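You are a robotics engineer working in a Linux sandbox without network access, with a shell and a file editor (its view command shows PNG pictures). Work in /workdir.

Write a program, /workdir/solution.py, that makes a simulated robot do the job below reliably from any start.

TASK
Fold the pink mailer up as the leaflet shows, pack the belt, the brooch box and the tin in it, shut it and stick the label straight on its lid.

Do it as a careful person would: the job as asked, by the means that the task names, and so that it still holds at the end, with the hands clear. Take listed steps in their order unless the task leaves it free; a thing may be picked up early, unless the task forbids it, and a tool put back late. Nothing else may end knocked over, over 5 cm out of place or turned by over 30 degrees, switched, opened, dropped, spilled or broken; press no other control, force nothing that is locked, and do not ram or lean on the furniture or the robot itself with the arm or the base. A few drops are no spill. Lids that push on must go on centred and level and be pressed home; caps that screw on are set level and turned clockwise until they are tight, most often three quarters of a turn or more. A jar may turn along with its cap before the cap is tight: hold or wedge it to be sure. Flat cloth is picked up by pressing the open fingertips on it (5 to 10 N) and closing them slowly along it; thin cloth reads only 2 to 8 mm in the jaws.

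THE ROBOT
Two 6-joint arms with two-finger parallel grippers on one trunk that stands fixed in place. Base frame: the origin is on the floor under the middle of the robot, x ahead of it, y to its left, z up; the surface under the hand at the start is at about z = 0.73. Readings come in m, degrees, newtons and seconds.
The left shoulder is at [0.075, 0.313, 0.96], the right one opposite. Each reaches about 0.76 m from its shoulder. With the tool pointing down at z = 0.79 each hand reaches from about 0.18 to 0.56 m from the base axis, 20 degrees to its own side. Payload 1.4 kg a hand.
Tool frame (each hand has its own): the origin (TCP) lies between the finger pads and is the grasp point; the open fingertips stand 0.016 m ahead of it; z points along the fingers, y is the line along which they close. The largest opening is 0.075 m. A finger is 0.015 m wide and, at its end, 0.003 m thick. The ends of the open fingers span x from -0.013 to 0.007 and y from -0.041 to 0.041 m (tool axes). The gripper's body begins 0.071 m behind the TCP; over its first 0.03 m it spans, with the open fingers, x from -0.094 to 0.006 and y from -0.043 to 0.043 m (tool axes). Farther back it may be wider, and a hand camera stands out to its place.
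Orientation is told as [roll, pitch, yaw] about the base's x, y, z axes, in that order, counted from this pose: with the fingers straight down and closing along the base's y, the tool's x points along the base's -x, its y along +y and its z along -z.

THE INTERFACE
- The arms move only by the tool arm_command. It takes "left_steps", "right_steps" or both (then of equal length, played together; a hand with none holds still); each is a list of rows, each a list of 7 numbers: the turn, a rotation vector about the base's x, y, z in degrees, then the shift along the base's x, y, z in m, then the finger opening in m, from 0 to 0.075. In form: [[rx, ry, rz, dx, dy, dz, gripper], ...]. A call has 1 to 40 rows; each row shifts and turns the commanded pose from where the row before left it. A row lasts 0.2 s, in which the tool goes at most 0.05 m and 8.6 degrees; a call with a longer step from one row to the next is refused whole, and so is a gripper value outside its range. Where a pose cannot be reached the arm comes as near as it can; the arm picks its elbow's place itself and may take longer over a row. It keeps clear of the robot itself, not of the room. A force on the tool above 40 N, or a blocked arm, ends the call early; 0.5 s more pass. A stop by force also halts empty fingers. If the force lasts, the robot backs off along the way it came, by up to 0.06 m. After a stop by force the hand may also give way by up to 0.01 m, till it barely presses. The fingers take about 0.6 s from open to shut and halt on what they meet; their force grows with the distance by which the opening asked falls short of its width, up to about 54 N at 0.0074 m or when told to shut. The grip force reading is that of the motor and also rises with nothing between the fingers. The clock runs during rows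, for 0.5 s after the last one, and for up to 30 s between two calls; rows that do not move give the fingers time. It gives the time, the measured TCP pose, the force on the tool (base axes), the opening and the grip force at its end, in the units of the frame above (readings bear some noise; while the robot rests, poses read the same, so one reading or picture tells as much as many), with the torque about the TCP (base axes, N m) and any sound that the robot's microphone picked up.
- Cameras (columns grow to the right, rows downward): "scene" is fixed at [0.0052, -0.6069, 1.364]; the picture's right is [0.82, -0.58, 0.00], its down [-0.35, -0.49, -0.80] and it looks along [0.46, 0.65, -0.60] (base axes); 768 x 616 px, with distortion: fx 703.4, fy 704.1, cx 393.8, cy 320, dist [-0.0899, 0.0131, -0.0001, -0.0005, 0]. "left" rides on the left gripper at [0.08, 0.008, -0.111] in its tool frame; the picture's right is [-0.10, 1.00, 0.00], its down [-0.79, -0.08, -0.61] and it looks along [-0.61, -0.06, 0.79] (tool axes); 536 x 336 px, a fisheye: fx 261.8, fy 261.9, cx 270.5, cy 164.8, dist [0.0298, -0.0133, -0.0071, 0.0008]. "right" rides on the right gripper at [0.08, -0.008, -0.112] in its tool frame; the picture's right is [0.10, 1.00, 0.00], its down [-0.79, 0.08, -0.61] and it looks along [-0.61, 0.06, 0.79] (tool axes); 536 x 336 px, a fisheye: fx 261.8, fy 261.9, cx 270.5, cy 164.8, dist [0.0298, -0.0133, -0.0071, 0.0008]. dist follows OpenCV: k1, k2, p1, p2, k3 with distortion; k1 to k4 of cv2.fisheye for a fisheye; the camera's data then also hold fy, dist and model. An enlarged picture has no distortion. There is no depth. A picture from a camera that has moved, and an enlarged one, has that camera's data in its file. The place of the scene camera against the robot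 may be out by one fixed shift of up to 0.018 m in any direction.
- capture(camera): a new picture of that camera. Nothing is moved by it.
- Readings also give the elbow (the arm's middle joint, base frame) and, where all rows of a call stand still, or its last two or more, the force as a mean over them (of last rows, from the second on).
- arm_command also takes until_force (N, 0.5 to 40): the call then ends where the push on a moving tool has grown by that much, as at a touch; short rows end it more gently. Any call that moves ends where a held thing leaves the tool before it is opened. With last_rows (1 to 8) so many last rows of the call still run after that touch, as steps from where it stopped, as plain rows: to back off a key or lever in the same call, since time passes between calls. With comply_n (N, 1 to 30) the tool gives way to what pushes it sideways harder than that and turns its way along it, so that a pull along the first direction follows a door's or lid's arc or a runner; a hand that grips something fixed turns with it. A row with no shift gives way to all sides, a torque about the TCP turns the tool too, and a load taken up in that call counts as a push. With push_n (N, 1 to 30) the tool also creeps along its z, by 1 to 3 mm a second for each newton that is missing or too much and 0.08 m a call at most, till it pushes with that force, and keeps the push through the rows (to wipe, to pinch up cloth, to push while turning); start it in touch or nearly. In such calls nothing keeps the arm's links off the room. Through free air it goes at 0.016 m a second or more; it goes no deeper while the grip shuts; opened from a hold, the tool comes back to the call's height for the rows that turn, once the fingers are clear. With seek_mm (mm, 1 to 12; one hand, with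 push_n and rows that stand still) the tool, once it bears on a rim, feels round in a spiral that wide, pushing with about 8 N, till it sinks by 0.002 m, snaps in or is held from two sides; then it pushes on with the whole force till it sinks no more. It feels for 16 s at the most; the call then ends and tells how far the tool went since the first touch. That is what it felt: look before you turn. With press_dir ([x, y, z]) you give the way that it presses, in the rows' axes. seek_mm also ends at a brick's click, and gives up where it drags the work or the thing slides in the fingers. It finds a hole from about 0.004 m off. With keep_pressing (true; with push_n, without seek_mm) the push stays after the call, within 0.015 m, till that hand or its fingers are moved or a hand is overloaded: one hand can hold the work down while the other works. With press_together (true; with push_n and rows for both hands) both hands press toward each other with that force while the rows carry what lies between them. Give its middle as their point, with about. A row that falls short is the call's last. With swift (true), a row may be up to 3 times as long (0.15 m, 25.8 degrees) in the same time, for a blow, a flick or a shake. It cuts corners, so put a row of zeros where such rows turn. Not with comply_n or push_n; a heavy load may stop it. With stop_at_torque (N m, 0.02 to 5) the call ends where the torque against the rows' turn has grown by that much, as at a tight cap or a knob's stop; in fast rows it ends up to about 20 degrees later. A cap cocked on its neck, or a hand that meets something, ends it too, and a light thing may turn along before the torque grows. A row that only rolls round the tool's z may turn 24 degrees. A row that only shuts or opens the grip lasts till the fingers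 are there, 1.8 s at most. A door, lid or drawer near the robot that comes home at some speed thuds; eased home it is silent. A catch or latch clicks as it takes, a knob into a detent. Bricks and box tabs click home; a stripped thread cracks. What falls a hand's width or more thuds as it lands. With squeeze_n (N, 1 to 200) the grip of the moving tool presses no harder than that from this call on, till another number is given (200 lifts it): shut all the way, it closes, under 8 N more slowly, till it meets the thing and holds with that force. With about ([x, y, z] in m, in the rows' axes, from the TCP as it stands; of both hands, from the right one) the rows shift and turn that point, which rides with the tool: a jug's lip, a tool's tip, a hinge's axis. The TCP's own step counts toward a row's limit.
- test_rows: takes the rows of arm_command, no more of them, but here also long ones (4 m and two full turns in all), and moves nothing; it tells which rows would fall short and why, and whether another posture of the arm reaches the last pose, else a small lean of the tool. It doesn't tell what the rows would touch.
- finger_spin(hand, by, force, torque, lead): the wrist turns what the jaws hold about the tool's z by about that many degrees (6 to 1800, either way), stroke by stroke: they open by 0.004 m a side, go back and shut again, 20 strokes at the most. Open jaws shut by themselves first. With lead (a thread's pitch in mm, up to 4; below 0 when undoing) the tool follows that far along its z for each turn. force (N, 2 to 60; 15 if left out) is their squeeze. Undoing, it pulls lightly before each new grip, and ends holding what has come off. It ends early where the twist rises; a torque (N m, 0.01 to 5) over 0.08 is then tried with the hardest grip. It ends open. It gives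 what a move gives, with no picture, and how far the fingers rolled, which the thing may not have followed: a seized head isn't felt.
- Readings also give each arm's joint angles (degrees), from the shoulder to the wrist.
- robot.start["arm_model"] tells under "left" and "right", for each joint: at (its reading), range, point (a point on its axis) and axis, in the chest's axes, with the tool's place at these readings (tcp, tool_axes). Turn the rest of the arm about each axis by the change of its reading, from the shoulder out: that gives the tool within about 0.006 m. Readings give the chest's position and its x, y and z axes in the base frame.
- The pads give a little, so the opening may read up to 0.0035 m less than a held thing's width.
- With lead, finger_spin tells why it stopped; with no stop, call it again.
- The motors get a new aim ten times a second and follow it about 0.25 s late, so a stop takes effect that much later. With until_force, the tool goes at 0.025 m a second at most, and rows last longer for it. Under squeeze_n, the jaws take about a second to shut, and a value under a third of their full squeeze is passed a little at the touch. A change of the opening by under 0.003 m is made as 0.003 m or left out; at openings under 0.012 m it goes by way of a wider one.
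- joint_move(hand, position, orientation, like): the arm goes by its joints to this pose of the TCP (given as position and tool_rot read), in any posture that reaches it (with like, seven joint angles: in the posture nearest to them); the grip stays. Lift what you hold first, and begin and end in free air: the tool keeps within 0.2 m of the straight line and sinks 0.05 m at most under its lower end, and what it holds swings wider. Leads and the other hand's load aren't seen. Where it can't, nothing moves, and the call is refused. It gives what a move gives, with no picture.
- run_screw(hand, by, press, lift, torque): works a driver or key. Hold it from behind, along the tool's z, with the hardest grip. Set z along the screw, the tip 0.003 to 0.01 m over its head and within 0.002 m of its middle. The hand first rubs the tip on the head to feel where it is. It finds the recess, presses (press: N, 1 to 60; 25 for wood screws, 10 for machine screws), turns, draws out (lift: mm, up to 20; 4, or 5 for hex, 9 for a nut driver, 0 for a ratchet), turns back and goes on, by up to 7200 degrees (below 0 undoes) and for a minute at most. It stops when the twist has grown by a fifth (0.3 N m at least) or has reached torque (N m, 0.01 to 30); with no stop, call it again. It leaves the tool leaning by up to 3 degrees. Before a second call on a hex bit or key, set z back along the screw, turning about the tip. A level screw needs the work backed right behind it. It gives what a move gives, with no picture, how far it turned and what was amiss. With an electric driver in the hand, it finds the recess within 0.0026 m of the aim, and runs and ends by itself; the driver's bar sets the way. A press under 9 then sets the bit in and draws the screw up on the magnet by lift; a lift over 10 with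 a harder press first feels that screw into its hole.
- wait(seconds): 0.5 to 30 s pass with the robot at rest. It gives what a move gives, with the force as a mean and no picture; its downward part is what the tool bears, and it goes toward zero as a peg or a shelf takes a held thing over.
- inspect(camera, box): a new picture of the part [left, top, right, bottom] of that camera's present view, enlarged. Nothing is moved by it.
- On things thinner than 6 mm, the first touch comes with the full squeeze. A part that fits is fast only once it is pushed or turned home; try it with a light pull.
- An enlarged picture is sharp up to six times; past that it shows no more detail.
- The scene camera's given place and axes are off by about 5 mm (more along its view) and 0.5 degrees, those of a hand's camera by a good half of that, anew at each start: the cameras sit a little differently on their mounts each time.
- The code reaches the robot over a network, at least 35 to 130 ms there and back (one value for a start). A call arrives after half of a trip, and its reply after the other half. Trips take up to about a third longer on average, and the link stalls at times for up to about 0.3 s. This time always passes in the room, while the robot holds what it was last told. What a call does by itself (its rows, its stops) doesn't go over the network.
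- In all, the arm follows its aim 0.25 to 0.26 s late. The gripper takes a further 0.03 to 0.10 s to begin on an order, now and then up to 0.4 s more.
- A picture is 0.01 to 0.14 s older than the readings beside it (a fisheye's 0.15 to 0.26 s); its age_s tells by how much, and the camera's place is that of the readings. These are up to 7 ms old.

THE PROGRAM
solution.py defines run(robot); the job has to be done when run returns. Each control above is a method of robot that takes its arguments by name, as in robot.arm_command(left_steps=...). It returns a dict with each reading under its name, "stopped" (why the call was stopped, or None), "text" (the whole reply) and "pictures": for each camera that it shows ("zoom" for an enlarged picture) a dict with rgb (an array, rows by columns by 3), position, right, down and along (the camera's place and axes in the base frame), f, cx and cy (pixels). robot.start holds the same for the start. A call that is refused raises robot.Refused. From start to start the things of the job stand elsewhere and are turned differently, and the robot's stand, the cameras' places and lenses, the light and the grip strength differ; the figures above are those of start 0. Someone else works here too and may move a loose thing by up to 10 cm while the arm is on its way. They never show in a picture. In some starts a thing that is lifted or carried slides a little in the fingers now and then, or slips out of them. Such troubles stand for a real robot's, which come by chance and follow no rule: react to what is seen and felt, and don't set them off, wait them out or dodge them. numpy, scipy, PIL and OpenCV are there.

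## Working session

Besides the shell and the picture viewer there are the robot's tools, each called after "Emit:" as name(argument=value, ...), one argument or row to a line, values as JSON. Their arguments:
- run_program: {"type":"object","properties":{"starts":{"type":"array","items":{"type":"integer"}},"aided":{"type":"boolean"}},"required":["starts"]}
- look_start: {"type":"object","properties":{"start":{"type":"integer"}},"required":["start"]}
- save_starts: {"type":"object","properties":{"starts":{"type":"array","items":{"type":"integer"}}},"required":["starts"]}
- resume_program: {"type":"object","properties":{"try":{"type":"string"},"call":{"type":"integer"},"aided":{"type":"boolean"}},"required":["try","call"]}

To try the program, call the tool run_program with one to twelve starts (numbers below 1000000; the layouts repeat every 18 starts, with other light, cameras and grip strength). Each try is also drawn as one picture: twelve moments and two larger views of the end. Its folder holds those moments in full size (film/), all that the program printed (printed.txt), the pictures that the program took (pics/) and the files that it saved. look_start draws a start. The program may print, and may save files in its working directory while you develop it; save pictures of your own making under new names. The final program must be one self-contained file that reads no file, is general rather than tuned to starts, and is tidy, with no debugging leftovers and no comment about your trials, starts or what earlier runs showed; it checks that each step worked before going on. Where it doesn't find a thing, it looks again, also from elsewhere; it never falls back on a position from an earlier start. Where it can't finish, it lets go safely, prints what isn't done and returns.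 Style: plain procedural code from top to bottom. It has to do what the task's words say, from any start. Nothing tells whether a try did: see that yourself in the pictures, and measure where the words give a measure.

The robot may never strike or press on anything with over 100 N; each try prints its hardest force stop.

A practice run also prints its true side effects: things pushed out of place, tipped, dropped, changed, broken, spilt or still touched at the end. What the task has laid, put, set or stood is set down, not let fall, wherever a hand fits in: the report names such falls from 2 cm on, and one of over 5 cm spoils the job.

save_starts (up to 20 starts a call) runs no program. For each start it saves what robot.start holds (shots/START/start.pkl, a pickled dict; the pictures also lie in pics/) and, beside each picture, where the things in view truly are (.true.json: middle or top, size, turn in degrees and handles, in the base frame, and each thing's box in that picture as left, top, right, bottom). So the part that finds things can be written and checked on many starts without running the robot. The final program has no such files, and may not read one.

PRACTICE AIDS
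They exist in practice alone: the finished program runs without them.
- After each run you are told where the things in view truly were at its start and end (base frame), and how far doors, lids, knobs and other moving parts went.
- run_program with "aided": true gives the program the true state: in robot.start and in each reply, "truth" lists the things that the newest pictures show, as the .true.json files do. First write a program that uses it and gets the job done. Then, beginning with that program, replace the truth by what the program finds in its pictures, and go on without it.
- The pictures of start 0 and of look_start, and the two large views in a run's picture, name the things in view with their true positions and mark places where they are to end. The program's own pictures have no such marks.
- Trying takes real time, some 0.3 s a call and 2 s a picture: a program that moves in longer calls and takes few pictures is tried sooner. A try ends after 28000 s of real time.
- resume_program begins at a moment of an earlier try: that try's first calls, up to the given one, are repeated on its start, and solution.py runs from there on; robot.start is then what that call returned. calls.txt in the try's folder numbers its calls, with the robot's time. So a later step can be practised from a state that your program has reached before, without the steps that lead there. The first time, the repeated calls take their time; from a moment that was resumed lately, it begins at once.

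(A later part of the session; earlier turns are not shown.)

```bash
cd /workdir; cat src/00*.py 2>/dev/null; cat src/10_geometry.py src/20_motion.py src/30_model.py
```

```text
"""Fold a roll-end mailer, pack three things in it, shut it and label it.

Lengths are in millimetres and angles in degrees, except where the robot is spoken to.
The mailer's own frame has its origin on the table under the middle of its base,
X to the right, Y toward the lid and Z up.
"""
import re

import cv2
import numpy as np
from scipy.optimize import least_squares
from scipy.spatial import ConvexHull
from scipy.spatial.transform import Rotation

HANDS = ("left", "right")
X_AXIS, Y_AXIS, UP = np.eye(3)
STATE = {}


class Failed(Exception):
    """A step did not work and cannot be mended."""


# ---------------------------------------------------------------- small geometry

def sin(a):
    return np.sin(np.radians(a))


def cos(a):
    return np.cos(np.radians(a))


def vec(*v):
    return np.array(v, float)


def unit(v):
    v = np.asarray(v, float)
    return v / np.linalg.norm(v, axis=-1, keepdims=True)


def dot(a, b):
    return (a * b).sum(-1, keepdims=True)


def cross(a, b):
    return a[..., [1, 2, 0]] * b[..., [2, 0, 1]] - a[..., [2, 0, 1]] * b[..., [1, 2, 0]]


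def angle_of(x, y):
    return np.degrees(np.arctan2(y, x))


def skew(v):
    return vec([0, -v[2], v[1]], [v[2], 0, -v[0]], [-v[1], v[0], 0])


def turn(rotvec):
    """Rotation matrix of a rotation vector."""
    angle = np.linalg.norm(rotvec)
    if angle < 1e-9:
        return np.eye(3)
    k = skew(np.asarray(rotvec, float) / angle)
    return np.eye(3) + sin(angle) * k + (1 - cos(angle)) * k @ k


def rotvec(R):
    return np.degrees(Rotation.from_matrix(R).as_rotvec())


def axes(z, x):
    """Tool axes with the fingers along z and the camera's side as near to x as can be."""
    z = unit(z)
    x = unit(x - z * dot(z, x))
    return np.stack([x, cross(z, x), z], -1)


def wrap(angle, period=360):
    return (angle + period / 2) % period - period / 2


# ---------------------------------------------------------------- the arms' kinematics
# A pose is that of the middle of the fingertips, which stand TIP ahead of the robot's TCP.
# These functions take one pose or an array of them.

TIP = 16.0
SIDE = {"left": -1, "right": 1}
SHOULDER = {"left": vec(60, 300, 960), "right": vec(60, -300, 960)}
UPPER_ARM, FOREARM, WRIST, HAND, ROLL_OFFSET, ELBOW_BEND = 264.0, 252.3, 74.0, 182.1, 44.5, 13.75
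JOINT_LOW = vec(-148, -88, ELBOW_BEND, -88, 2, -118)
JOINT_HIGH = vec(173, 118, 175, 88, 178, 118)
STIFFNESS = vec(80, 80, 80, 10, 10, 10) * np.pi / 180      # N m a degree
TOOL_DOWN = np.diag([-1.0, 1.0, -1.0])


def forward(hand, q):
    """Fingertip position, tool axes, joint axes and joint points at the joint angles q."""
    s = SIDE[hand]
    q = np.split(q, 6, -1)
    out = cos(s * q[0]) * (1, 0, 0) + sin(s * q[0]) * (0, 1, 0)
    across = cross(UP, out)
    a1 = 90 - q[1]
    a2 = a1 - q[2] + ELBOW_BEND
    a3 = a2 - q[3] - ELBOW_BEND
    shoulder = SHOULDER[hand] + 20 * out
    elbow = shoulder + UPPER_ARM * (cos(a1) * out + sin(a1) * UP)
    wrist = elbow + FOREARM * (cos(a2) * out + sin(a2) * UP)
    link = cos(a3) * out + sin(a3) * UP
    centre = wrist + WRIST * link
    k = cross(link, across)
    z = cos(s * (90 - q[4])) * link + sin(s * (90 - q[4])) * across
    x = -cos(s * q[5]) * k - sin(s * q[5]) * cross(z, k)
    return (centre + HAND * z + ROLL_OFFSET * x, np.stack([x, cross(z, x), z], -1),
            np.stack([s * UP + 0 * z, across, across, across, -s * k, s * z], -2),
            np.stack([SHOULDER[hand] + 0 * z, shoulder, elbow, wrist, centre, centre], -2))


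def inverse(hand, p, R):
    """Joint angles for a pose, and how far they keep from their limits (below 0: out of reach)."""
    s = SIDE[hand]
    x, z = R[..., 0], R[..., 2]
    centre = p - HAND * z - ROLL_OFFSET * x - SHOULDER[hand]
    out = unit(centre * (1, 1, 0))
    across = cross(UP, out)
    link = unit(z - across * dot(z, across))
    wrist = centre - WRIST * link
    r, h = dot(wrist, out) - 20, wrist[..., 2:]
    span = np.hypot(r, h)
    bend = np.arccos(np.clip((UPPER_ARM ** 2 + span ** 2 - FOREARM ** 2) / (2 * UPPER_ARM * span), -1, 1))
    a1 = angle_of(r, h) + np.degrees(bend)
    a2 = angle_of(r - UPPER_ARM * cos(a1), h - UPPER_ARM * sin(a1))
    a3 = angle_of(dot(link, out), link[..., 2:])
    k = cross(link, across)
    q = np.concatenate([s * angle_of(out[..., :1], out[..., 1:2]), 90 - a1, a1 - a2 + ELBOW_BEND,
                        wrap(a2 - a3 - ELBOW_BEND), 90 - s * angle_of(dot(z, link), dot(z, across)),
                        s * angle_of(-dot(x, k), -dot(x, cross(z, k)))], -1)
    return q, np.concatenate([q - JOINT_LOW, JOINT_HIGH - q, UPPER_ARM + FOREARM - span], -1).min(-1)


def jacobian(hand, q, point=None):
    """Shift (mm) and turn (degrees) of a point on the tool for a degree of each joint."""
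    p, _, joint_axes, points = forward(hand, q)
    levers = (p if point is None else point)[..., None, :] - points
    return np.concatenate([np.radians(cross(joint_axes, levers)), joint_axes], -1).swapaxes(-1, -2)


def gravity_torque(hand, q):
    """Rough torque (N m) that the arm's own weight puts on each joint."""
    _, R, joint_axes, points = forward(hand, q)
    centres = (points + np.roll(points, -1, -2)) / 2
    centres[..., 5, :] = points[..., 5, :] + R @ vec(10, 0, 70)
    borne = np.triu(np.ones((6, 6))) * 9.81 * vec(0, 1.2, 1.0, 0.45, 0.35, 0.7)
    levers = borne @ centres - borne.sum(1)[:, None] * points
    return dot(cross(levers, -UP), joint_axes)[..., 0] / 1000


# ---------------------------------------------------------------- moving the arms
# Paths are planned for the true fingertips. The commands differ from them by the calibrated
# errors of the joints, by what the soft joints need to push with a given force, and by their friction.

ARM = {}
# Rows: the joints' offsets, their sag for each N m, and the shift and turn of the camera on its mount.
USUAL_ERRORS = np.array([[0] * 6, [0, 0.06, 0.07, 0.45, 0.4, 0], [0] * 6], float)
ERROR_SPREAD = np.array([[2] * 6, [0, 0.03, 0.05, 0.2, 0.2, 0], [3, 3, 3, 0.3, 0.3, 0.3]])
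FLEX = vec(0.06, 0.06, 0.07, 0.45, 0.4, 0.4)             # degrees a N m by which the links give, unseen by the motors
FRICTION = vec(0.2, 0.45, 0.4, 0.35, 0.25, 0.25)       # degrees by which a joint trails its command
MOST_LAG = vec(7.5, 7.5, 7.5, 11, 11, 11, 125)           # by how much a command may lead each joint, and the fingertips


def start_arms(robot):
    STATE.update({"robot": robot, "reply": robot.start, "heard": "", "at work on": ()})
    for hand in HANDS:
        ARM[hand] = dict(zip(("offset", "sag", "mount"), USUAL_ERRORS), way_out=[])
        (p, R), (eye, camera_axes) = read_pose(hand), given_pose(robot.start["pictures"][hand])
        ARM[hand]["camera"] = (R.T @ (eye - p), R.T @ camera_axes)
        restart_arm(hand, 1000 * robot.start[hand + "_finger_gap"])


def pose(p, R, gap=0.0, force=(0, 0, 0), finger=0):
    """A waypoint. With finger +1 or -1, p is the end of that finger's pad instead of the middle."""
    return dict(p=np.asarray(p, float) - finger * gap / 2 * R[..., 1], R=R, gap=float(gap),
                force=np.asarray(force, float), torque=np.zeros(3), finger=finger)


def contact(way):
    return way["p"] + np.asarray(way["finger"] * way["gap"] / 2)[..., None] * way["R"][..., 1]


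def read_pose(hand):
    reply = STATE["reply"]
    R = Rotation.from_euler("xyz", reply[hand + "_tool_rot"], degrees=True).as_matrix() @ TOOL_DOWN
    return 1000 * vec(*reply[hand + "_position"]) + TIP * R[:, 2], R


def given_pose(picture):
    """The place and axes of a camera as its picture tells them."""
    u, _, v = np.linalg.svd(np.array([picture["right"], picture["down"], picture["along"]]).T)
    return 1000 * np.array(picture["position"]), u @ v


def read_joints(hand):
    return inverse(hand, *read_pose(hand))[0]


def joint_error(hand, q, load=0.0):
    """By how much the joints truly stand off their readings, while they push with these torques."""
    return ARM[hand]["offset"] + ARM[hand]["sag"] * gravity_torque(hand, q) - FLEX * load


def true_pose(hand):
    q = read_joints(hand)
    return forward(hand, q + joint_error(hand, q, ARM[hand]["load"]))[:2]


def read_gap(hand):
    return 1000 * STATE["reply"][hand + "_finger_gap"]


def restart_arm(hand, gap, load=0.0):
    """After a stop the arm is commanded to about where it reads, or read while it still bore a load."""
    q = read_joints(hand)
    ARM[hand].update(command=forward(hand, q + FLEX * load)[:2], q=q, drift=np.zeros(6), trim=np.zeros(6), load=0.0, exact=False)
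    ARM[hand]["aim"] = pose(*true_pose(hand), min(gap, 75))


def between(a, b, t):
    w = {k: a[k] + t * (b[k] - a[k]) for k in ("p", "gap", "force", "torque", "finger")}
    return {**b, **w, "R": turn(t * rotvec(b["R"] @ a["R"].T)) @ a["R"]}


def push_torque(hand, q, way):
    """The joints' torques for a waypoint's force; less if the arm would lag so far as to count as blocked."""
    wrench = np.concatenate([np.degrees(way["force"]) / 1000, way["torque"]], -1)
    slopes = jacobian(hand, q, contact(way))
    torque = (wrench[..., None] * slopes).sum(-2)
    lag = torque / STIFFNESS
    lag = np.concatenate([lag, np.linalg.norm(slopes[..., :3, :] @ lag[..., None], axis=-2)], -1)
    return torque / np.maximum(1, np.abs(lag / MOST_LAG).max(-1, keepdims=True))


def as_commanded(hand, way):
    """The pose that the robot is told for a waypoint, which is the one that its own guard looks at."""
    q = inverse(hand, way["p"], way["R"])[0]
    torque = push_torque(hand, q, way)
    p, R = forward(hand, q - joint_error(hand, q, torque) + torque / STIFFNESS)[:2]
    return {**way, "p": p, "R": R}


def row_to(hand, way):
    """The row of arm_command that takes a hand to a waypoint close by."""
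    arm = ARM[hand]
    q, margin = inverse(hand, way["p"], way["R"])
    if margin < 0:
        raise Failed(f"a place is out of the {hand} arm's reach")
    torque = push_torque(hand, q, way)
    q = q - joint_error(hand, q, torque)
    arm["drift"] = np.clip(arm["drift"] + (q - arm["q"]) / 0.25, -1, 1)
    arm["trim"] = arm["trim"] * np.exp(-np.abs(q - arm["q"]) / 3)
    p, R = forward(hand, q + torque / STIFFNESS + FRICTION * arm["drift"] + arm["trim"])[:2]
    p0, R0 = arm["command"]
    shift = (p - TIP * R[:, 2]) - (p0 - TIP * R0[:, 2])
    arm.update(command=(p, R), aim=way, q=q, load=torque)
    return [*rotvec(R @ R0.T), *(shift / 1000), float(np.clip(way.get("shut", way["gap"]), 0, 75)) / 1000]


def play(ways, **options):
    """Play as many waypoints, a row each, as fit in one call. Gives how many were passed, and any reason to stop."""
    before = {hand: dict(ARM[hand]) for hand in ways[0]}
    steps, numbers = {hand + "_steps": [] for hand in before}, []
    try:
        for number, way in enumerate(ways):
            if len(numbers) > 35:
                break
            rows = [row_to(hand, way[hand]) for hand in before]
            count = int(max(max(np.linalg.norm(r[:3]) / 8.4, np.linalg.norm(r[3:6]) / 0.048) for r in rows)) + 1
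            numbers += [number] * count
            for step, r in zip(steps.values(), rows):
                step += [[float(v) / count for v in r[:6]] + [r[6]]] * count
        verdict = STATE["robot"].test_rows(**steps)["text"]
        if "fall short" in verdict:
            raise Failed("the arms cannot make a move: " + verdict)
    except Failed:
        ARM.update(before)
        raise
    STATE["reply"] = STATE["robot"].arm_command(**steps, **options)
    STATE["heard"] += STATE["reply"].get("heard") or ""
    stop = STATE["reply"]["stopped"]
    row = re.search(r"row (\d+)", stop or "")
    return numbers[int(row[1]) - 1] if row else numbers[-1] + 1, stop


def spaced(paths, speed, spin, push):
    """The hands' waypoints for each row, at so many mm, degrees and newtons a row."""
    paths = {hand: [ARM[hand]["aim"]] + (path if isinstance(path, list) else [path]) for hand, path in paths.items()}
    longest = max(map(len, paths.values()))
    paths = {hand: path + path[-1:] * (longest - len(path)) for hand, path in paths.items()}
    ways = []
    for i in range(1, longest):
        count = max(max(np.linalg.norm(path[i]["p"] - path[i - 1]["p"]) / speed,
                        np.linalg.norm(rotvec(path[i]["R"] @ path[i - 1]["R"].T)) / spin,
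                        np.linalg.norm(path[i]["force"] - path[i - 1]["force"]) / push,
                        abs(path[i]["gap"] - path[i - 1]["gap"]) / 25) for path in paths.values())
        count = max(1, int(np.ceil(count - 1e-6)))
        ways += [{hand: between(path[i - 1], path[i], (k + 1) / count) for hand, path in paths.items()}
                 for k in range(count)]
    return ways


def move(paths, speed=20.0, spin=6.0, push=4.0, rest=1, patience=2, **options):
    """Lead one hand or both through waypoints. A stop slackens both arms; they go on gently, so many times."""
    ways = spaced(paths, speed, spin, push)
    ways += ways[-1:] * rest
    while ways:
        passed, stop = play(ways, **options)
        ways = ways[passed:]
        if stop:
            note("STOP", stop[:70])  #dev
            aims = {hand: ARM[hand]["aim"] for hand in HANDS}
            for hand, aim in aims.items():
                restart_arm(hand, aim["gap"], ARM[hand]["load"] * (hand not in stop))
                ARM[hand]["aim"]["shut"] = aim.get("shut", aim["gap"])
            patience -= 1
            if patience < 0:
                raise Failed("an arm was stopped: " + stop)
            ways = [{**aims, **way} for way in ways]
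            ways = spaced(ways[0] if ways else aims, 3, 2, 1.5) + ways[1:]


def jump(hand, way):
    """Go by the joints to a pose in free air; this also tells the robot the exact command."""
    q = inverse(hand, way["p"], way["R"])[0]
    q = q - joint_error(hand, q)
    p, R = forward(hand, q)[:2]
    STATE["reply"] = STATE["robot"].joint_move(
        hand=hand, position=[float(v) for v in (p - TIP * R[:, 2]) / 1000],
        orientation=[float(v) for v in Rotation.from_matrix(R @ TOOL_DOWN).as_euler("xyz", degrees=True)],
        like=[float(v) for v in np.insert(q, 2, 0)])
    ARM[hand].update(command=(p, R), aim=dict(way, gap=ARM[hand]["aim"]["gap"]), q=q, drift=np.zeros(6), trim=np.zeros(6),
                     exact=True)


def settle(hand, tolerance=1.0):
    """In free air, nudge the joints until the fingertips are where they are meant to be."""
    for _ in range(4):
        arm = ARM[hand]
        lag = arm["q"] - read_joints(hand)
        slope = jacobian(hand, arm["q"])[:3]
        if np.linalg.norm(slope @ lag) < tolerance:
            break
        large = np.linalg.norm(slope * lag, axis=0) > tolerance / 2
        arm["trim"] = arm["trim"] + np.where(large & (lag * arm["drift"] > 0), lag, 0)
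        arm["drift"] = np.where(large, np.sign(lag), arm["drift"])
        move({hand: arm["aim"]}, rest=0)
    note("settle", hand, _, jacobian(hand, arm["q"])[:3] @ (arm["q"] - read_joints(hand)))  #dev


# ---------------------------------------------------------------- the mailer as hinged panels
< truncated lines 359-403 >
...("front wall", "base", (0, -54), [(-85, -54), *rim, (85, -54)], [rim])
    add("back wall", "base", (0, 54), [(85, 54), (85, 115), (-85, 115), (-85, 54)], [])
    add("lid", "back wall", (0, 115), [(77.5, 115), (77.5, 218.5), (-77.5, 218.5), (-77.5, 115)], [])
    add("tuck", "lid", (0, 218.5), tuck, [tuck])
    for side, s in SIDE.items():
        add(side + " front ear", "front wall", (85 * s, 0), mirror(ear, s, -1), [mirror(ear, s, -1)])
        add(side + " back ear", "back wall", (85 * s, 0), mirror(ear, s), [mirror(ear, s)])
        add(side + " lid wing", "lid", (77.5 * s, 0), mirror(wing, s), [mirror(wing, s)])
        add(side + " outer wall", "base", (88 * s, 0), mirror(outer, s),
            [mirror([(95, -55.3), outer[1]], s, sy) for sy in (1, -1)])
        add(side + " wall top", side + " outer wall", (149.5 * s, 0),
            mirror([(149.5, -51), inner[0], inner[3], (149.5, 51)], s), [])
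        add(side + " inner wall", side + " wall top", (156.5 * s, 0), mirror(inner, s),
            [mirror(inner[:2] + [(214.5, -39)], s, sy) for sy in (1, -1)] + [mirror([(214.5, -16), (214.5, 16)], s)])
    return panels


PANELS = blank_panels()


def panel_frames(mailer):
    """For each panel (R, t): a point of the flat blank's middle plane lies at R @ point + t."""
    frames = {"base": (turn(mailer["yaw"] * UP), mailer["place"] + CARD / 2 * UP)}
    for name, panel in PANELS.items():
        if panel["parent"]:
            R0, t0 = frames[panel["parent"]]
            R = turn(cross(panel["out"], UP) * mailer["folds"].get(name, 0))
            frames[name] = (R0 @ R, t0 + R0 @ (panel["crease"] - R @ panel["crease"]))
    return frames


def within(outline, points):
    a, b = outline, np.roll(outline, -1, 0)
    x, y = points[:, :1], points[:, 1:2]
    crossing = x < (b[:, 0] - a[:, 0]) * (y - a[:, 1]) / (b[:, 1] - a[:, 1] + 1e-9) + a[:, 0]
    return (((a[:, 1] > y) != (b[:, 1] > y)) & crossing).sum(1) % 2 == 1


def first_hit(frames, eye, points):
    """Where the rays from the eye first meet card: 1 at the points themselves, infinite if nowhere."""
    nearest = np.full(len(points), np.inf)
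    for name, (R, t) in frames.items():
        e, q = (eye - t) @ R, (points - t) @ R
        along = (np.sign(e[2]) * CARD / 2 - e[2]) / (q[:, 2] - e[2] + 1e-9)
        met = (along > 0) & within(PANELS[name]["outline"], e + along[:, None] * (q - e))
        nearest = np.where(met, np.minimum(along, nearest), nearest)
    return nearest


def on_mailer(*point):
    return MAILER["place"] + along_mailer(*point)


def along_mailer(*direction):
    return turn(MAILER["yaw"] * UP) @ vec(*direction)


def in_mailer(point):
    return (point - MAILER["place"]) @ turn(MAILER["yaw"] * UP)


def fold(name):
    return MAILER["folds"].get(name, 0.0)


def folded(changes=(), without=()):
    """The panels' frames as they are, or as they would be with some folds changed."""
    frames = panel_frames({**MAILER, "folds": {**MAILER["folds"], **dict(changes)}})
    return {name: frame for name, frame in frames.items() if name not in without}


def on_panel(name, x, y):
    """Where a point of the flat blank now is, in the mailer's frame."""
    R, t = folded()[name]
    return in_mailer(R @ vec(x, y, 0) + t)


def panel_axes(name, changes=()):
    """Where the flat blank's X, Y and Z now point on a panel, in the mailer's frame."""
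    return (turn(-MAILER["yaw"] * UP) @ folded(changes)[name][0]).T


# ---------------------------------------------------------------- room for the hands

def gripper_balls():
    """Rows (x, y, z, radius, finger) that roughly fill the shut gripper, from its fingertips."""
    balls = []
    for z, half in ((-3, 1.6), (-10, 2.3), (-19, 3.4), (-30, 5), (-42, 7.5), (-55, 10.5), (-70, 13.5)):
        far = np.interp(-z, (0, 51, 71), (-6, -55, -94))
        for x in np.linspace(6 - half, far + half, 2 + int((6 - far) / 18)):
            balls += [(x, s * half, z, half, s) for s in (1, -1)]
    balls += [(x, y, -102, 17, 0) for x in (-9, -33, -56, -79) for y in (-27, 0, 27)]
    balls += [(-ROLL_OFFSET, 0, z, 36, 0) for z in (-130, -155, -182)]
    balls += [(x, 0, -140, 12, 0) for x in (5, 30, 55)] + [(84, 0, -135, 24, 0)]
    return np.array(balls)


GRIPPER = gripper_balls()
# Balls along the arm, as mixtures of the shoulder, the elbow, the wrist and the wrist's centre.
LINK_BALLS = np.array([(0, 0, 0.5, 0.5), *((0, t, 1 - t, 0) for t in np.linspace(0, 1, 6)), (0.2, 0.8, 0, 0), (0.4, 0.6, 0, 0)])
RADII = np.r_[GRIPPER[:, 3], 46, [46] * len(LINK_BALLS)]
# The room that each ball should keep from the card, which the fingertips are meant to touch.
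CARD_ROOM = np.r_[np.minimum(-0.22 * GRIPPER[:, 2] - 3, 18), [18] * (1 + len(LINK_BALLS))]
# Boxes are (middle, axes, half size).
BODY = [(vec(0, 0, 823), np.eye(3), vec(152, 480, 23)), *((vec(60, y, 900), np.eye(3), vec(55, 55, 70)) for y in (300, -300))]
ROOM = {}


def arm_balls(hand, way):
    """Middles of the balls round the gripper, the wrist and the arm."""
    local = GRIPPER[:, :3] + np.multiply.outer(way["gap"], GRIPPER[:, 4:] * (0, 0.5, 0))
    _, _, joint_axes, joints = forward(hand, inverse(hand, way["p"], way["R"])[0])
    motor = joints[..., 4:5, :] - 64 * SIDE[hand] * joint_axes[..., 4:5, :]
    links = LINK_BALLS @ joints[..., 1:5, :]
    return np.concatenate([way["p"][..., None, :] + local @ way["R"].swapaxes(-1, -2), motor, links], -2)


def box_gaps(points, boxes):
    return np.min([np.linalg.norm(np.maximum(np.abs((points - middle) @ R) - half, 0), axis=-1)
                   for middle, R, half in boxes], 0)


def hand_gaps(balls, others):
    squares = dot(balls, balls) + dot(others, others)[:, 0] - 2 * balls @ others.T
    return (np.sqrt(np.abs(squares)) - RADII).min(-1) - RADII


def card_gaps(balls, frames):
    least = balls[..., 2] - MAILER["place"][2]
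    for name, (R, t) in frames.items():
        hull, local = PANELS[name]["hull"], (balls - t) @ R
        aside = np.maximum((local[..., :2] @ hull[:, :2].T + hull[:, 2]).max(-1), 0)
        least = np.minimum(least, np.hypot(aside, local[..., 2]) - CARD / 2)
    return least - RADII


def other(hand):
    return HANDS[1 - HANDS.index(hand)]


def room_gaps(hand, way, beside):
    """For each ball, how far it keeps from the robot, the things about and the other hand's poses beside it."""
    order = as_commanded(hand, way)
    balls, told = arm_balls(hand, way), arm_balls(hand, order)
    gaps = [box_gaps(balls, BODY) - RADII, 1.5 * (box_gaps(told, BODY) - RADII - 15)]
    for name, box in ROOM.items():
        gaps.append(box_gaps(balls, [box]) - RADII + (20 - CARD_ROOM) * (name in STATE["at work on"]))
    for theirs in beside:
        gaps += [hand_gaps(balls, arm_balls(other(hand), theirs)) + 0.8 * CARD_ROOM - 4,
                 hand_gaps(told, arm_balls(other(hand), as_commanded(other(hand), theirs))) - 4]
    return np.min(gaps, 0)


def crowding(hand, way, shapes, beside=None):
    """How short of room a pose is, or each of an array of them; infinite if it cannot be taken."""
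    order = as_commanded(hand, way)
    joints = np.minimum(inverse(hand, way["p"], way["R"])[1], inverse(hand, order["p"], order["R"])[1])
    short = 20 - room_gaps(hand, way, [ARM[other(hand)]["aim"]] if beside is None else beside)
    balls = arm_balls(hand, way)
    for frames in shapes:
        short = np.maximum(short, CARD_ROOM - card_gaps(balls, frames))
    short = np.maximum(np.concatenate([short, 24 - 2 * joints[..., None]], -1), 0)
    return np.where(short.max(-1) < 18, short.max(-1) ** 2 + 0.2 * (short ** 2).sum(-1), np.inf)


def stacked(ways):
    """Waypoints, or waypoints of arrays, as one waypoint of arrays."""
    return {key: np.array([way[key] for way in ways]) for key in ("p", "R", "gap", "force", "torque", "finger")}


def least_crowded(hand, paths, shapes=None, beside=None):
    """(cost, path) of the first of several paths with enough room, or else of the one with the most."""
    best = (np.inf, None)
    for path in paths:
        cost = crowding(hand, stacked(path), [folded()] if shapes is None else shapes, beside).max()
        if cost < best[0]:
            best = (cost, path)
        if cost < 40:
            break
    return best


def roomiest(hand, paths, shapes=None, beside=None):
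    cost, path = least_crowded(hand, paths, shapes, beside)
    note("room", hand, cost)  #dev
    if path is None:
        raise Failed(f"there is no room for the {hand} hand to work")
    return path


def home(hand, gap=75.0):
    return pose(vec(250, -380 * SIDE[hand], 940), TOOL_DOWN, gap)


def clearance(hand, way, bulk=0.0):
    """How far an arm keeps from everything, with a thing of some bulk at its fingertips."""
    gaps = np.minimum(card_gaps(arm_balls(hand, way), folded()), room_gaps(hand, way, [ARM[other(hand)]["aim"]]))
    return (gaps - bulk * (CARD_ROOM < 0)).min(-1)


def travel(hand, goal, rest=1, bulk=0.0):
    """Go through free air to a pose, by a detour if the straight way in the joints is not clear."""
    start = ARM[hand]["aim"]
    (first, _), (last, margin), (away, _) = (inverse(hand, w["p"], w["R"]) for w in (start, goal, home(hand)))
    if margin < 0:
        raise Failed(f"a place is out of the {hand} arm's reach")
    ends = [(w["p"], min(clearance(hand, w, bulk), 25) - 3) for w in (start, goal)]
    chance = np.random.default_rng(0)
    for attempt in range(400):
        pull = min(0.3 + attempt / 16, 1)
        leads = [inverse(hand, w["p"] + pull * (chance.uniform(0, 70) * UP - chance.uniform(0, 90) * w["R"][:, 2]), w["R"])[0]
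                 for w in (start, goal)]
        vias = [q + pull * chance.uniform(0, 1) * (away - q) * (1, 1, 1, 1, 1, chance.uniform(0, 1))
                + pull * chance.normal(0, 8, 6) for q in leads]
        vias = [leads[0], *vias, leads[1]] if attempt % 2 == 0 else leads
        corners = [first] + [np.clip(q, JOINT_LOW + 3, JOINT_HIGH - 3) for q in vias if attempt] + [last]
        joints = np.vstack([np.linspace(a, b, int(np.abs((b - a) / vec(4, 4, 4, 7, 7, 8)).max()) + 2)[1:]
                            for a, b in zip(corners[:-1], corners[1:])])
        p, R = forward(hand, joints)[:2]
        gain, enough = (0.15, 22) if attempt < 100 else (0.05, 22 - attempt / 35)
        needed = np.minimum(enough, np.minimum(*(c + gain * np.linalg.norm(p - end, axis=1) for end, c in ends)))
        needed -= max(0, attempt - 200) / 30
        gaps = np.interp(np.linspace(0, 1, len(p) + 1)[1:], (0.4, 0.7), (start["gap"], goal["gap"]))
        if (clearance(hand, dict(pose(p, R), gap=gaps), bulk) > needed).all():
            ways = [dict(goal, p=a, R=b, gap=c) for a, b, c in zip(p, R, gaps)]
            # The robot's guard reckons with the opening that the fingers have when a call begins.
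            closing = (gaps > goal["gap"] + 1).sum() + 1 if start["gap"] > goal["gap"] + 15 else 0
            for part, rows in ((ways[:closing], 0), (ways[closing:], rest)):
                if part:
                    move({hand: part}, speed=45, spin=8.3, rest=rows, patience=0)
            return
    raise Failed(f"there is no free way for the {hand} arm")


# ---------------------------------------------------------------- how to hold the hand along a stroke

def all_stances():
    """Tool axes in the mailer's frame, about 15 degrees apart, from straight down to nearly level."""
    stances = []
    for tilt, step in ((0, 360), (12, 45), (23, 30), (34, 15), (45, 15), (56, 15), (66, 15)):
        for heading in range(0, 360, step):
            lean = turn(tilt * cross(vec(cos(heading), sin(heading), 0), UP))
            stances += [lean @ turn(spin * UP) @ TOOL_DOWN for spin in range(0, 360, 15)]
    return np.array(stances)


STANCES = all_stances()
CAMERA_SIDE, JAW_LINE, POINTING = STANCES.transpose(2, 0, 1)


def knot(point, push=(0, 0, 0), folds=(), force=(0, 0, 0), gap=0.0, finger=0, only=True, panel=None):
    """A place, in the mailer's frame, where a fingertip touches a panel while it pushes one way."""
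    return dict(point=vec(*point), push=vec(*push), shapes=[folded(f) for f in (folds if isinstance(folds, list) else [folds])],
                force=vec(*force), gap=gap, finger=finger, only=np.broadcast_to(only, len(STANCES)), panel=panel)


def overlap(hand, k, way):
    """How far the fingers would reach through the panel that their tip is to push."""
    (R, t), hull = k["shapes"][0][k["panel"]], PANELS[k["panel"]]["hull"]
    local = (arm_balls(hand, way) - t) @ R
    aside = (local[..., :2] @ hull[:, :2].T + hull[:, 2]).max(-1)
    depth = np.sign(along_mailer(*k["push"]) @ R[:, 2]) * local[..., 2] + CARD / 2
    return np.maximum(np.minimum(depth, 3 - aside) + RADII, 0)[..., np.flatnonzero(GRIPPER[:, 4])].max(-1)


def knot_pose(k, stance):
    """The fingertip stands back from the card by what it measures that way."""
    back = np.abs(k["push"] @ STANCES[stance]) @ (4.5, 1.5 if k["finger"] else 3.0, 0)
    return pose(MAILER["place"] + (k["point"] - back[..., None] * k["push"]) @ turn(MAILER["yaw"] * UP).T,
                turn(MAILER["yaw"] * UP) @ STANCES[stance], k["gap"], along_mailer(*k["force"]), k["finger"])


def knot_costs(hand, k, beside=None):
    """The stances that can be taken at a knot, how short of room they are, and their joint angles."""
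    stances = np.flatnonzero(k["only"])
    way = knot_pose(k, stances)
    q, margin = inverse(hand, way["p"], way["R"])
    stances, q = stances[margin > 3], q[margin > 3]
    way = knot_pose(k, stances)
    cost = crowding(hand, way, k["shapes"], beside) + (4 * overlap(hand, k, way) ** 2 if k["panel"] else 0)
    best = np.argsort(cost)[:min(500, np.isfinite(cost).sum())]
    return stances[best], cost[best], q[best]


def plan(hand, knots, beside=None):
    """Waypoints through the knots, with the hand turned so that it has room and turns little."""
    layers = []
    for k in knots:
        stances, cost, q = knot_costs(hand, k, beside)
        before = None
        if layers and len(stances):
            last, total, last_q, _ = layers[-1]
            cosines = (STANCES[stances].reshape(-1, 9) @ STANCES[last].reshape(-1, 9).T - 1) / 2
            swing = np.degrees(np.arccos(np.clip(cosines, -1, 1)))
            steps = total + np.where((swing < 25) & (np.abs(q[:, None] - last_q).max(2) < 45), 0.1 * swing ** 2, np.inf)
            before, cost = steps.argmin(1), cost + steps.min(1)
        if not np.isfinite(cost).any():
            note("no plan at", len(layers), k["point"], len(stances))  #dev
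            raise Failed(f"there is no room for the {hand} hand to work")
        layers.append((stances, cost, q, before))
    ways, choice = [], layers[-1][1].argmin()
    note("plan", hand, layers[-1][1].min())  #dev
    for k, (stances, _, _, before) in zip(knots[::-1], layers[::-1]):
        ways.insert(0, knot_pose(k, stances[choice]))
        choice = None if before is None else before[choice]
    return ways
```

```bash
cd /workdir; sed -n 1,50p src/30_model.py; cat src/60_moves.py src/70_place.py
```

```text
# ---------------------------------------------------------------- the mailer as hinged panels

CARD = 3.0
TABLE = 730.0
MAILER = dict(place=vec(380, -60, TABLE), yaw=-90.0, folds={})


def circle(x, y, radius, first, last, count):
    return [(x + radius * cos(a), y + radius * sin(a)) for a in np.linspace(first, last, count)]


def mirror(points, sx=1, sy=1):
    """Mirrored points, still anticlockwise."""
    return [(sx * x, sy * y) for x, y in points][::sx * sy]


def edge_samples(lines, step=4):
    """Points (x, y, dx, dy) about a step apart along the lines."""
    samples = []
    for line in lines:
        for a, b in zip(np.array(line[:-1], float), np.array(line[1:], float)):
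            count = max(1, round(np.linalg.norm(b - a) / step))
            samples += [[*(a + (b - a) * (i + 0.5) / count), *unit(b - a)] for i in range(count)]
    return np.array(samples).reshape(-1, 4)


def blank_panels():
    """Each panel's parent, crease, outline and cut edges on the flat blank."""
    panels = {}

    def add(name, parent, crease, outline, cuts):
        panels[name] = dict(parent=parent, crease=vec(*crease, 0), outline=np.array(outline, float),
                            out=np.sign(vec(*crease, 0)), cuts=edge_samples(cuts), hull=ConvexHull(outline).equations)

    slot = [(79.3, 16.8), (79.3, 39.5), (84.3, 39.5), (84.3, 16.8), (79.3, 16.8)]
    rim = [(-85, -114.7), *circle(0, -114.7, 11, 180, 0, 7), (85, -114.7)]
    tuck = [(72.5, 218.5), *circle(52, 253, 20.5, 0, 90, 5)]
    tuck += mirror(tuck, -1)
    ear = [(85, 57), (130.5, 57), (134.3, 61.5), (134.3, 96.8), (109.5, 111.2), (85, 112.4)]
    wing = [(77.5, 117.5), (85, 118.7), (96.7, 124.4), (109.5, 135.4), (120.3, 148.7), (128.6, 162), (128.6, 194),
            (77.5, 212.4)]
    outer = [(88, -55.3), (149.5, -55.3), (149.5, 55.3), (88, 55.3)]
    inner = [(156.5, -51), (214.5, -48.2), (214.5, 48.2), (156.5, 51)]
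    add("base", None, (0, 0), [(-88, -54), (88, -54), (88, 54), (-88, 54)],
        [mirror(slot, sx, sy) for sx in (1, -1) for sy in (1, -1)])
    add("front wall", "base", (0, -54), [(-85, -54), *rim, (85, -54)], [rim])
    add("back wall", "base", (0, 54), [(85, 54), (85, 115), (-85, 115), (-85, 54)], [])
    add("lid", "back wall", (0, 115), [(77.5, 115), (77.5, 218.5), (-77.5, 218.5), (-77.5, 115)], [])


# ---------------------------------------------------------------- ways of handling the card
# A hand that is at work has a way out, by which it leaves when it is done or when something goes wrong.

def tool(z, x):
    """Tool axes from directions in the mailer's frame."""
    return axes(along_mailer(*z), along_mailer(*x))


def slanted(tilt, heading, roll=0.0):
    """Tool axes that point down and, by the tilt, along a heading in the mailer's frame (0 is X, 90 is Y)."""
    out = vec(cos(heading), sin(heading), 0)
    R = tool(sin(tilt) * out - cos(tilt) * UP, -out)
    return turn(roll * R[:, 2]) @ R


def overhang(R, thickness=3.0):
    """How far the lowest corner of a fingertip lies under the middle of its end."""
    return 4.0 * abs(R[2, 0]) + thickness * abs(R[2, 1])


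def shifted(way, shift=(0, 0, 0), **changes):
    return {**way, "p": way["p"] + shift, **changes}


def slack(way, rise=0.0):
    return shifted(way, rise * UP, force=np.zeros(3), torque=np.zeros(3))


def carried(way, place, yaw):
    """A waypoint as it is when the mailer has gone to another place."""
    T = turn((yaw - MAILER["yaw"]) * UP)
    return {**way, "p": place + (way["p"] - MAILER["place"]) @ T.T, "R": T @ way["R"], "force": way["force"] @ T.T}


def pause(seconds):
    STATE["reply"] = STATE["robot"].wait(seconds=seconds)


def enter(hand, path, bulk=0.0):
    """Go to the beginning of a path, which is also the way out."""
    travel(hand, path[0], rest=0, bulk=bulk)
    ARM[hand]["way_out"] = path[::-1]


def release(hand, way_out=None):
    """Ease off, open as far as on the way in, and leave."""
    way, out = ARM[hand]["aim"], way_out or ARM[hand]["way_out"]
    ARM[hand]["way_out"] = []
    if out:
        out = out[np.argmin([np.linalg.norm(w["p"] - way["p"]) for w in out]):]
        out = [pose(w["p"], w["R"], w["gap"]) for w in out]
        opened = pose(way["p"], way["R"], out[0]["gap"])
        if opened["gap"] > way.get("shut", way["gap"]) + 3:
            move({hand: slack(way)}, push=3, rest=0)
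            out = [opened, opened] + out
        move({hand: out}, speed=11, rest=0, squeeze_n=200)


def withdraw():
    """Both hands let go, the one that holds the mailer down last, and go home."""
    order = sorted(HANDS, key=lambda hand: ARM[hand].get("holding", False))
    for hand in order:
        release(hand)
        ARM[hand]["holding"] = False
    STATE["at work on"] = ()
    for hand in order[::-1]:
        go_home(hand)


def go_home(hand):
    way = ARM[hand]["aim"]
    if np.linalg.norm(way["p"] - home(hand)["p"]) > 15:
        travel(hand, home(hand), rest=0)
    if not ARM[hand]["exact"]:
        jump(hand, home(hand))


def land(hand, way):
    """From above a place, come down gently and then press as the waypoint says."""
    move({hand: slack(way, 5)}, speed=8, rest=0)
    move({hand: [slack(way, -1.5), shifted(way, force=-4 * UP)]}, speed=1.5, push=1, rest=0)
    move({hand: way}, push=3)


def press_on(hand, way, force):
    enter(hand, [slack(way, 25), slack(way, 8), slack(way)])
    land(hand, shifted(way, force=-force * UP))
    show(hand, "press")  #dev


def hold(hand, spots, beside, folds, force=18.0, gaps=(60, 40, 0)):
    """Press the mailer down at one of some spots, out of the way of the other hand and of the coming folds."""
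    best, least = None, np.inf
    for rank, gap in enumerate(gaps):
        level = (np.abs(JAW_LINE[:, 2]) < 0.02) | (gap == 0)
        for spot in spots:
            k = knot((*spot, CARD)[:3], -UP, [{}, *folds], -force * UP, gap, only=level & (POINTING[:, 2] < -0.55))
            stances, cost, _ = knot_costs(hand, k, beside)
            way = knot_pose(k, stances)
            cost = cost + crowding(hand, slack(way, 25), k["shapes"][:1], beside[:1]) + 60 * rank
            cost = cost + 0.01 * np.degrees(np.arccos(-POINTING[stances, 2])) ** 2
            if len(cost) and cost.min() < least:
                best, least = knot_pose(k, stances[cost.argmin()]), cost.min()
    note("hold", hand, least)  #dev
    if best is None:
        raise Failed(f"there is no room for the {hand} hand to hold the mailer")
    press_on(hand, best, force)
    ARM[hand]["holding"] = True


def pinch(hand, path):
    """Go in along a path and shut the fingers on the faces of a panel."""
    enter(hand, path)
    settle(hand)
    move({hand: path[1:]}, speed=10)
    settle(hand)
    move({hand: shifted(path[-1], gap=CARD, shut=0)}, rest=3, squeeze_n=200)
    show(hand, f"pinched {read_gap(hand):.1f}")  #dev
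    if not 1 < read_gap(hand) < 5:
        raise Failed(f"the {hand} hand did not get hold of the card")
    ARM[hand]["holding"] = True


def bear(hand, force, point=None):
    """Bear down on what a hand has pinched, as if at another point if one is given."""
    way = ARM[hand]["aim"]
    lever = np.zeros(3) if point is None else point - way["p"]
    move({hand: shifted(way, force=-force * UP, torque=cross(lever, -force * UP) / 1000)}, push=2.5, rest=0)


def softness(hand, direction):
    """Millimetres by which the fingertips give to a newton."""
    slopes = direction @ jacobian(hand, ARM[hand]["q"])[:3]
    return float((np.degrees(slopes) / 1000 / STIFFNESS) @ slopes)


def follow(hand, path, hinge, axis, most=3.0):
    """Push a flap round its crease, as hard as it takes to keep up with the waypoints. A pinching hand bears the push."""
    holder, extra, moved = other(hand), 0.0, np.zeros(3)
    grip, (p0, R0) = ARM[holder]["aim"], true_pose(holder)
    for aim in path:
        lag, aimed = 0.0, cross(axis, contact(aim) - hinge)
        for _ in range(3):
            way = shifted(aim, moved, force=turn(-lag / 2 * axis) @ (aim["force"] + extra * unit(aimed)))
            if "shut" in grip:
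                back = -0.8 * way["force"] * (1, 1, 0)
                brace = dict(grip, force=grip["force"] + back, torque=cross(way["p"] - grip["p"], back) / 1000)
                move({hand: way, holder: brace}, speed=8, push=2, rest=0)
                p, R = true_pose(holder)
                moved = p + R @ R0.T @ (hinge - p0) - hinge
            else:
                move({hand: way}, speed=6, push=2, rest=0)
            p, R = true_pose(hand)
            got = cross(axis, contact(dict(way, p=p, R=R)) - hinge - moved)
            lag = angle_of(got @ aimed, cross(got, aimed) @ axis)
            note(f"lag {lag:.0f} r {np.linalg.norm(got):.0f} extra {extra:.1f} moved {moved.round()}", tstr())  #dev
            behind = np.radians(lag) * np.linalg.norm(aimed)
            last, extra = extra, float(np.clip(extra + 0.7 * behind / softness(hand, unit(aimed)), -0.7, most))
            if lag < 10 or last == most:
                break


def fold_flap(hand, name, spot, top, forces, reach=42):
    """Fold a flap over with the shut fingers, while the other hand holds the mailer. The spot is on its crease."""
    start, hinge, frame = fold(name), on_panel(name, *spot), panel_axes(name, {name: 0})
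    out, face = PANELS[name]["out"] @ frame, frame[2]

    def at(angle, r=reach, away=0.0, share=1.0, rise=0.0):
        push = -sin(angle) * out + cos(angle) * face
        point = hinge + r * (cos(angle) * out + sin(angle) * face) - (CARD / 2 + away) * push + rise * UP
        force = share * (np.interp(angle, (55, 90), forces) if start < 20 else forces[1])
        return knot(point, push, {name: angle}, force * push, only=POINTING @ push > -0.5, panel=name)

    angles = np.linspace(start, top, int((top - start) / 15) + 2)[1:]
    path = plan(hand, [at(start, reach + 26, 14, 0, 20), at(start, away=12, share=0), at(start, share=0),
                       *(at(angle) for angle in angles)])
    grip = ARM[other(hand)]["aim"]
    enter(hand, path)
    move({hand: path[1]}, speed=10)
    settle(hand)
    move({hand: path[2]}, speed=6, rest=0)
    follow(hand, path[3:], on_mailer(*hinge), along_mailer(*cross(out, face)))
    pause(2)
    closeup(); show(hand, name)  #dev
    rest = MAILER["folds"][name] = 0.6 * (top - 9)
    back = [slack(way) for way, angle in zip(path[2:], (start, *angles)) if angle > rest - 28][::-1]
    away = least_crowded(hand, ([shifted(back[-1], a * along_mailer(*out) + b * UP)] for a, b in ((35, 15), (20, 25), (8, 25))))[1]
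    move({hand: back + (away or []), other(hand): grip}, speed=12, rest=0)
    ARM[hand]["way_out"] = []


# ---------------------------------------------------------------- bringing the mailer to where the hands have room

BEST_PLACE, BEST_YAW = vec(360, -15), -90.0
BASE_CORNERS = [(-70, -56, 0), (70, -56, 0)]


def outline_points():
    return np.vstack([PANELS[name]["cuts"][::3, :2] @ R[:, :2].T + t for name, (R, t) in folded().items()])


def can_slide(outline, place, yaw):
    """Whether the mailer can go straight to a place without brushing anything."""
    places = [(MAILER["place"] + t * (place - MAILER["place"]), MAILER["yaw"] + t * (yaw - MAILER["yaw"])) for t in np.linspace(0, 1, 9)]
    rooms = box_gaps(np.array([p + outline @ turn(a * UP).T for p, a in places]), ROOM.values()).min(1)
    return rooms.min() > min(rooms[0] - 2, 10) and rooms[-1] > min(rooms[0] - 1, 14)


def work(hand, paths, holds=()):
    """A hand, the paths that it may choose from, and the poses in which the other hand could hold the mailer meanwhile."""
    paths = list(paths)
    return dict(hand=hand, paths=paths, ways=stacked([stacked(path[1:3] + path[4::3] + path[-1:]) for path in paths]),
                holds=holds and stacked(holds), tolls=np.zeros(len(paths)))


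def presses(hand, spot, force):
    return [pose(on_mailer(*spot, CARD), slanted(tilt, 90 + SIDE[hand] * heading, roll), 0, -force * UP)
            for tilt in (12, 34) for heading in (30, 80, 130, 180) for roll in (-60, 0, 60, 180)]


def some(ways, which):
    return {key: value[which] for key, value in ways.items()}


def choose(job, place, yaw, limit=np.inf):
    """How short of room the hands would be at a work if the mailer lay at a place, and by which path."""
    hand, ways, best = job["hand"], carried(job["ways"], place, yaw), (limit, None)
    reached = np.flatnonzero(inverse(hand, ways["p"], ways["R"])[1].min(1) > 3)
    for first in range(0, len(reached), 12):
        batch = reached[first:first + 12]
        for cost, i in zip(crowding(hand, some(ways, batch), [], []).max(1) + job["tolls"][batch], batch):
            if job["holds"] and cost < best[0] - 10:
                cost += crowding(other(hand), carried(job["holds"], place, yaw), [], [some(ways, (i, k)) for k in (0, -3, -1)]).min()
            if cost < best[0] - 10:
                best = (cost, job["paths"][i])
            if best[0] < 15 + job["tolls"][i]:
                return best
    return best


def best_path(job):
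    cost, path = choose(job, MAILER["place"], MAILER["yaw"])
    note("room", job["hand"], cost)  #dev
    if path is None:
        raise Failed(f"there is no room for the {job['hand']} hand to work")
    return path


def find_place(options, supported=BASE_CORNERS, toll=0.0, exits=()):
    """(place, yaw, number of the option) with the most room for one of some lists of works.

    A move costs a toll. One of the exits, the works by which the mailer is moved on, has to be possible there too.
    """
    outline, here = in_mailer(outline_points()), vec(*MAILER["place"][:2], MAILER["yaw"])
    spots = np.stack(np.meshgrid(np.arange(270, 481, 8), np.arange(-210, 151, 15), np.arange(-130, -49, 8)), -1).reshape(-1, 3)
    spots = np.vstack([here, spots])
    costs = (((spots - (*BEST_PLACE, BEST_YAW)) / (10, 25, 4)) ** 2).sum(1) + 0.05 * np.linalg.norm(spots - here, axis=1)
    costs[1:] += toll
    least, best = 1500.0, None
    for i in np.argsort(costs):
        if costs[i] >= least:
            break
        place, yaw = vec(*spots[i, :2], MAILER["place"][2]), float(spots[i, 2])
        if (place + supported @ turn(yaw * UP).T)[:, 0].min() > STATE["table edge"] + 6 * (i > 0) and can_slide(outline, place, yaw):
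            for number, works in enumerate(options):
                cost = costs[i] + 30 * number
                for job in works:
                    cost += choose(job, place, yaw, least - cost + 1)[0] if cost < least else 0
                if cost < least and (not exits or any(choose(job, place, yaw, 900)[1] for job in exits)):
                    least, best = cost, (place, yaw, number)
    if best is None:
        raise Failed("there is no place where the hands have room")
    note("place", least, *best)  #dev
    return best


def is_here(place, yaw):
    return np.linalg.norm(place - MAILER["place"]) < 1 and abs(yaw - MAILER["yaw"]) < 1


def slide(hand, place, yaw):
    """Move the mailer by a wall that the hand has pinched."""
    way = slack(ARM[hand]["aim"])
    goal = carried(way, place, yaw)
    move({hand: [way, slack(way, 2), slack(goal, 2), goal]}, speed=10, spin=3)
    ARM[hand]["way_out"] = [carried(w, place, yaw) for w in ARM[hand]["way_out"]]
    MAILER.update(place=place, yaw=yaw)


def front_pinches(hand, place, yaw, angle=90.0):
    """Paths onto the front wall from the hand's own side, each with its pose at the place where the mailer is to go."""
    s, lean = SIDE[hand], turn((angle - 90) * along_mailer(-1, 0, 0))
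    for tilt in (38, 30, 22, 46):
        for x in (38, 30):
            way = pose(on_mailer(s * x, -54 - 34.5 * cos(angle), 36 * sin(angle)), lean @ slanted(tilt, 90 + 90 * s), 32)
            yield [shifted(way, 45 * UP), way, carried(shifted(way, force=-10 * UP), place, yaw)]


def front_holds(hands=HANDS):
    return [work(hand, front_pinches(hand, MAILER["place"], MAILER["yaw"], 78)) for hand in hands]


def hands_for_front():
    """The hands that have room to take the front wall where it now is."""
    return [job["hand"] for job in front_holds(HANDS[::-1]) if choose(job, MAILER["place"], MAILER["yaw"], 900)[1]]


def hold_front(hands, place, yaw):
    """Pinch the front wall with the first of the hands that has room, set it upright and slide the mailer to a place."""
    plans = [(*least_crowded(hand, front_pinches(hand, place, yaw, fold("front wall")), [], []), hand) for hand in hands]
    _, path, hand = min(plans, key=lambda plan: plan[0])
    note("room", hand, _)  #dev
    if path is None:
        raise Failed("there is no room to take hold of the front wall")
    go_home(other(hand))
    pinch(hand, path[:2])
    way, upright = ARM[hand]["aim"], turn((fold("front wall") - 90) * along_mailer(1, 0, 0))
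    crease = on_mailer(0, -54, CARD / 2)
    move({hand: dict(way, p=crease + upright @ (way["p"] - crease), R=upright @ way["R"])}, spin=3, rest=0)
    MAILER["folds"]["front wall"] = 90.0
    slide(hand, place, yaw)
    return hand


def drag(place, yaw, height=CARD):
    """Press both open fingertips on the flat blank, or on the shut lid, and move the mailer."""
    force, best = 8.0, (np.inf,)
    for hand in HANDS:
        for spot in [(0, y) for y in (10, 50, -30, 90)[:1 if height > CARD or fold("back wall") > 3 else 4]]:
            k = knot((*spot, height), -UP, force=-force * UP, gap=70, only=(np.abs(JAW_LINE[:, 2]) < 0.02) & (POINTING[:, 2] < -0.8))
            stances, cost, _ = knot_costs(hand, k)
            cost = cost + crowding(hand, carried(knot_pose(k, stances), place, yaw), [])
            cost = cost + 0.05 * np.degrees(np.arccos(-POINTING[stances, 2])) ** 2 + 0.2 * abs(spot[1] - 30)
            if len(cost) and cost.min() < best[0]:
                best = (cost.min(), hand, knot_pose(k, stances[cost.argmin()]))
    if len(best) == 1:
        raise Failed("there is no room to move the blank")
    _, hand, way = best
    note("room", hand, _)  #dev
    press_on(hand, way, force)
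    goal, radius = carried(way, place, yaw), way["gap"] / 2
    motion = unit(np.r_[goal["p"] - way["p"], np.radians(yaw - MAILER["yaw"]) * radius])
    rub = dict(force=force * (0.7 * motion[:3] - UP), torque=0.7 * force * motion[3] * radius / 1000 * UP)
    move({hand: [dict(way, **rub), dict(goal, **rub)]}, speed=6, spin=2, push=2)
    closeup(); show(hand, "dragged")  #dev
    p, R = true_pose(hand)
    end = dict(goal, p=vec(*p[:2], goal["p"][2]))
    move({hand: end}, push=2, rest=0)
    release(hand, [slack(end), slack(end, 25)])
    MAILER.update(place=place, yaw=yaw)
```

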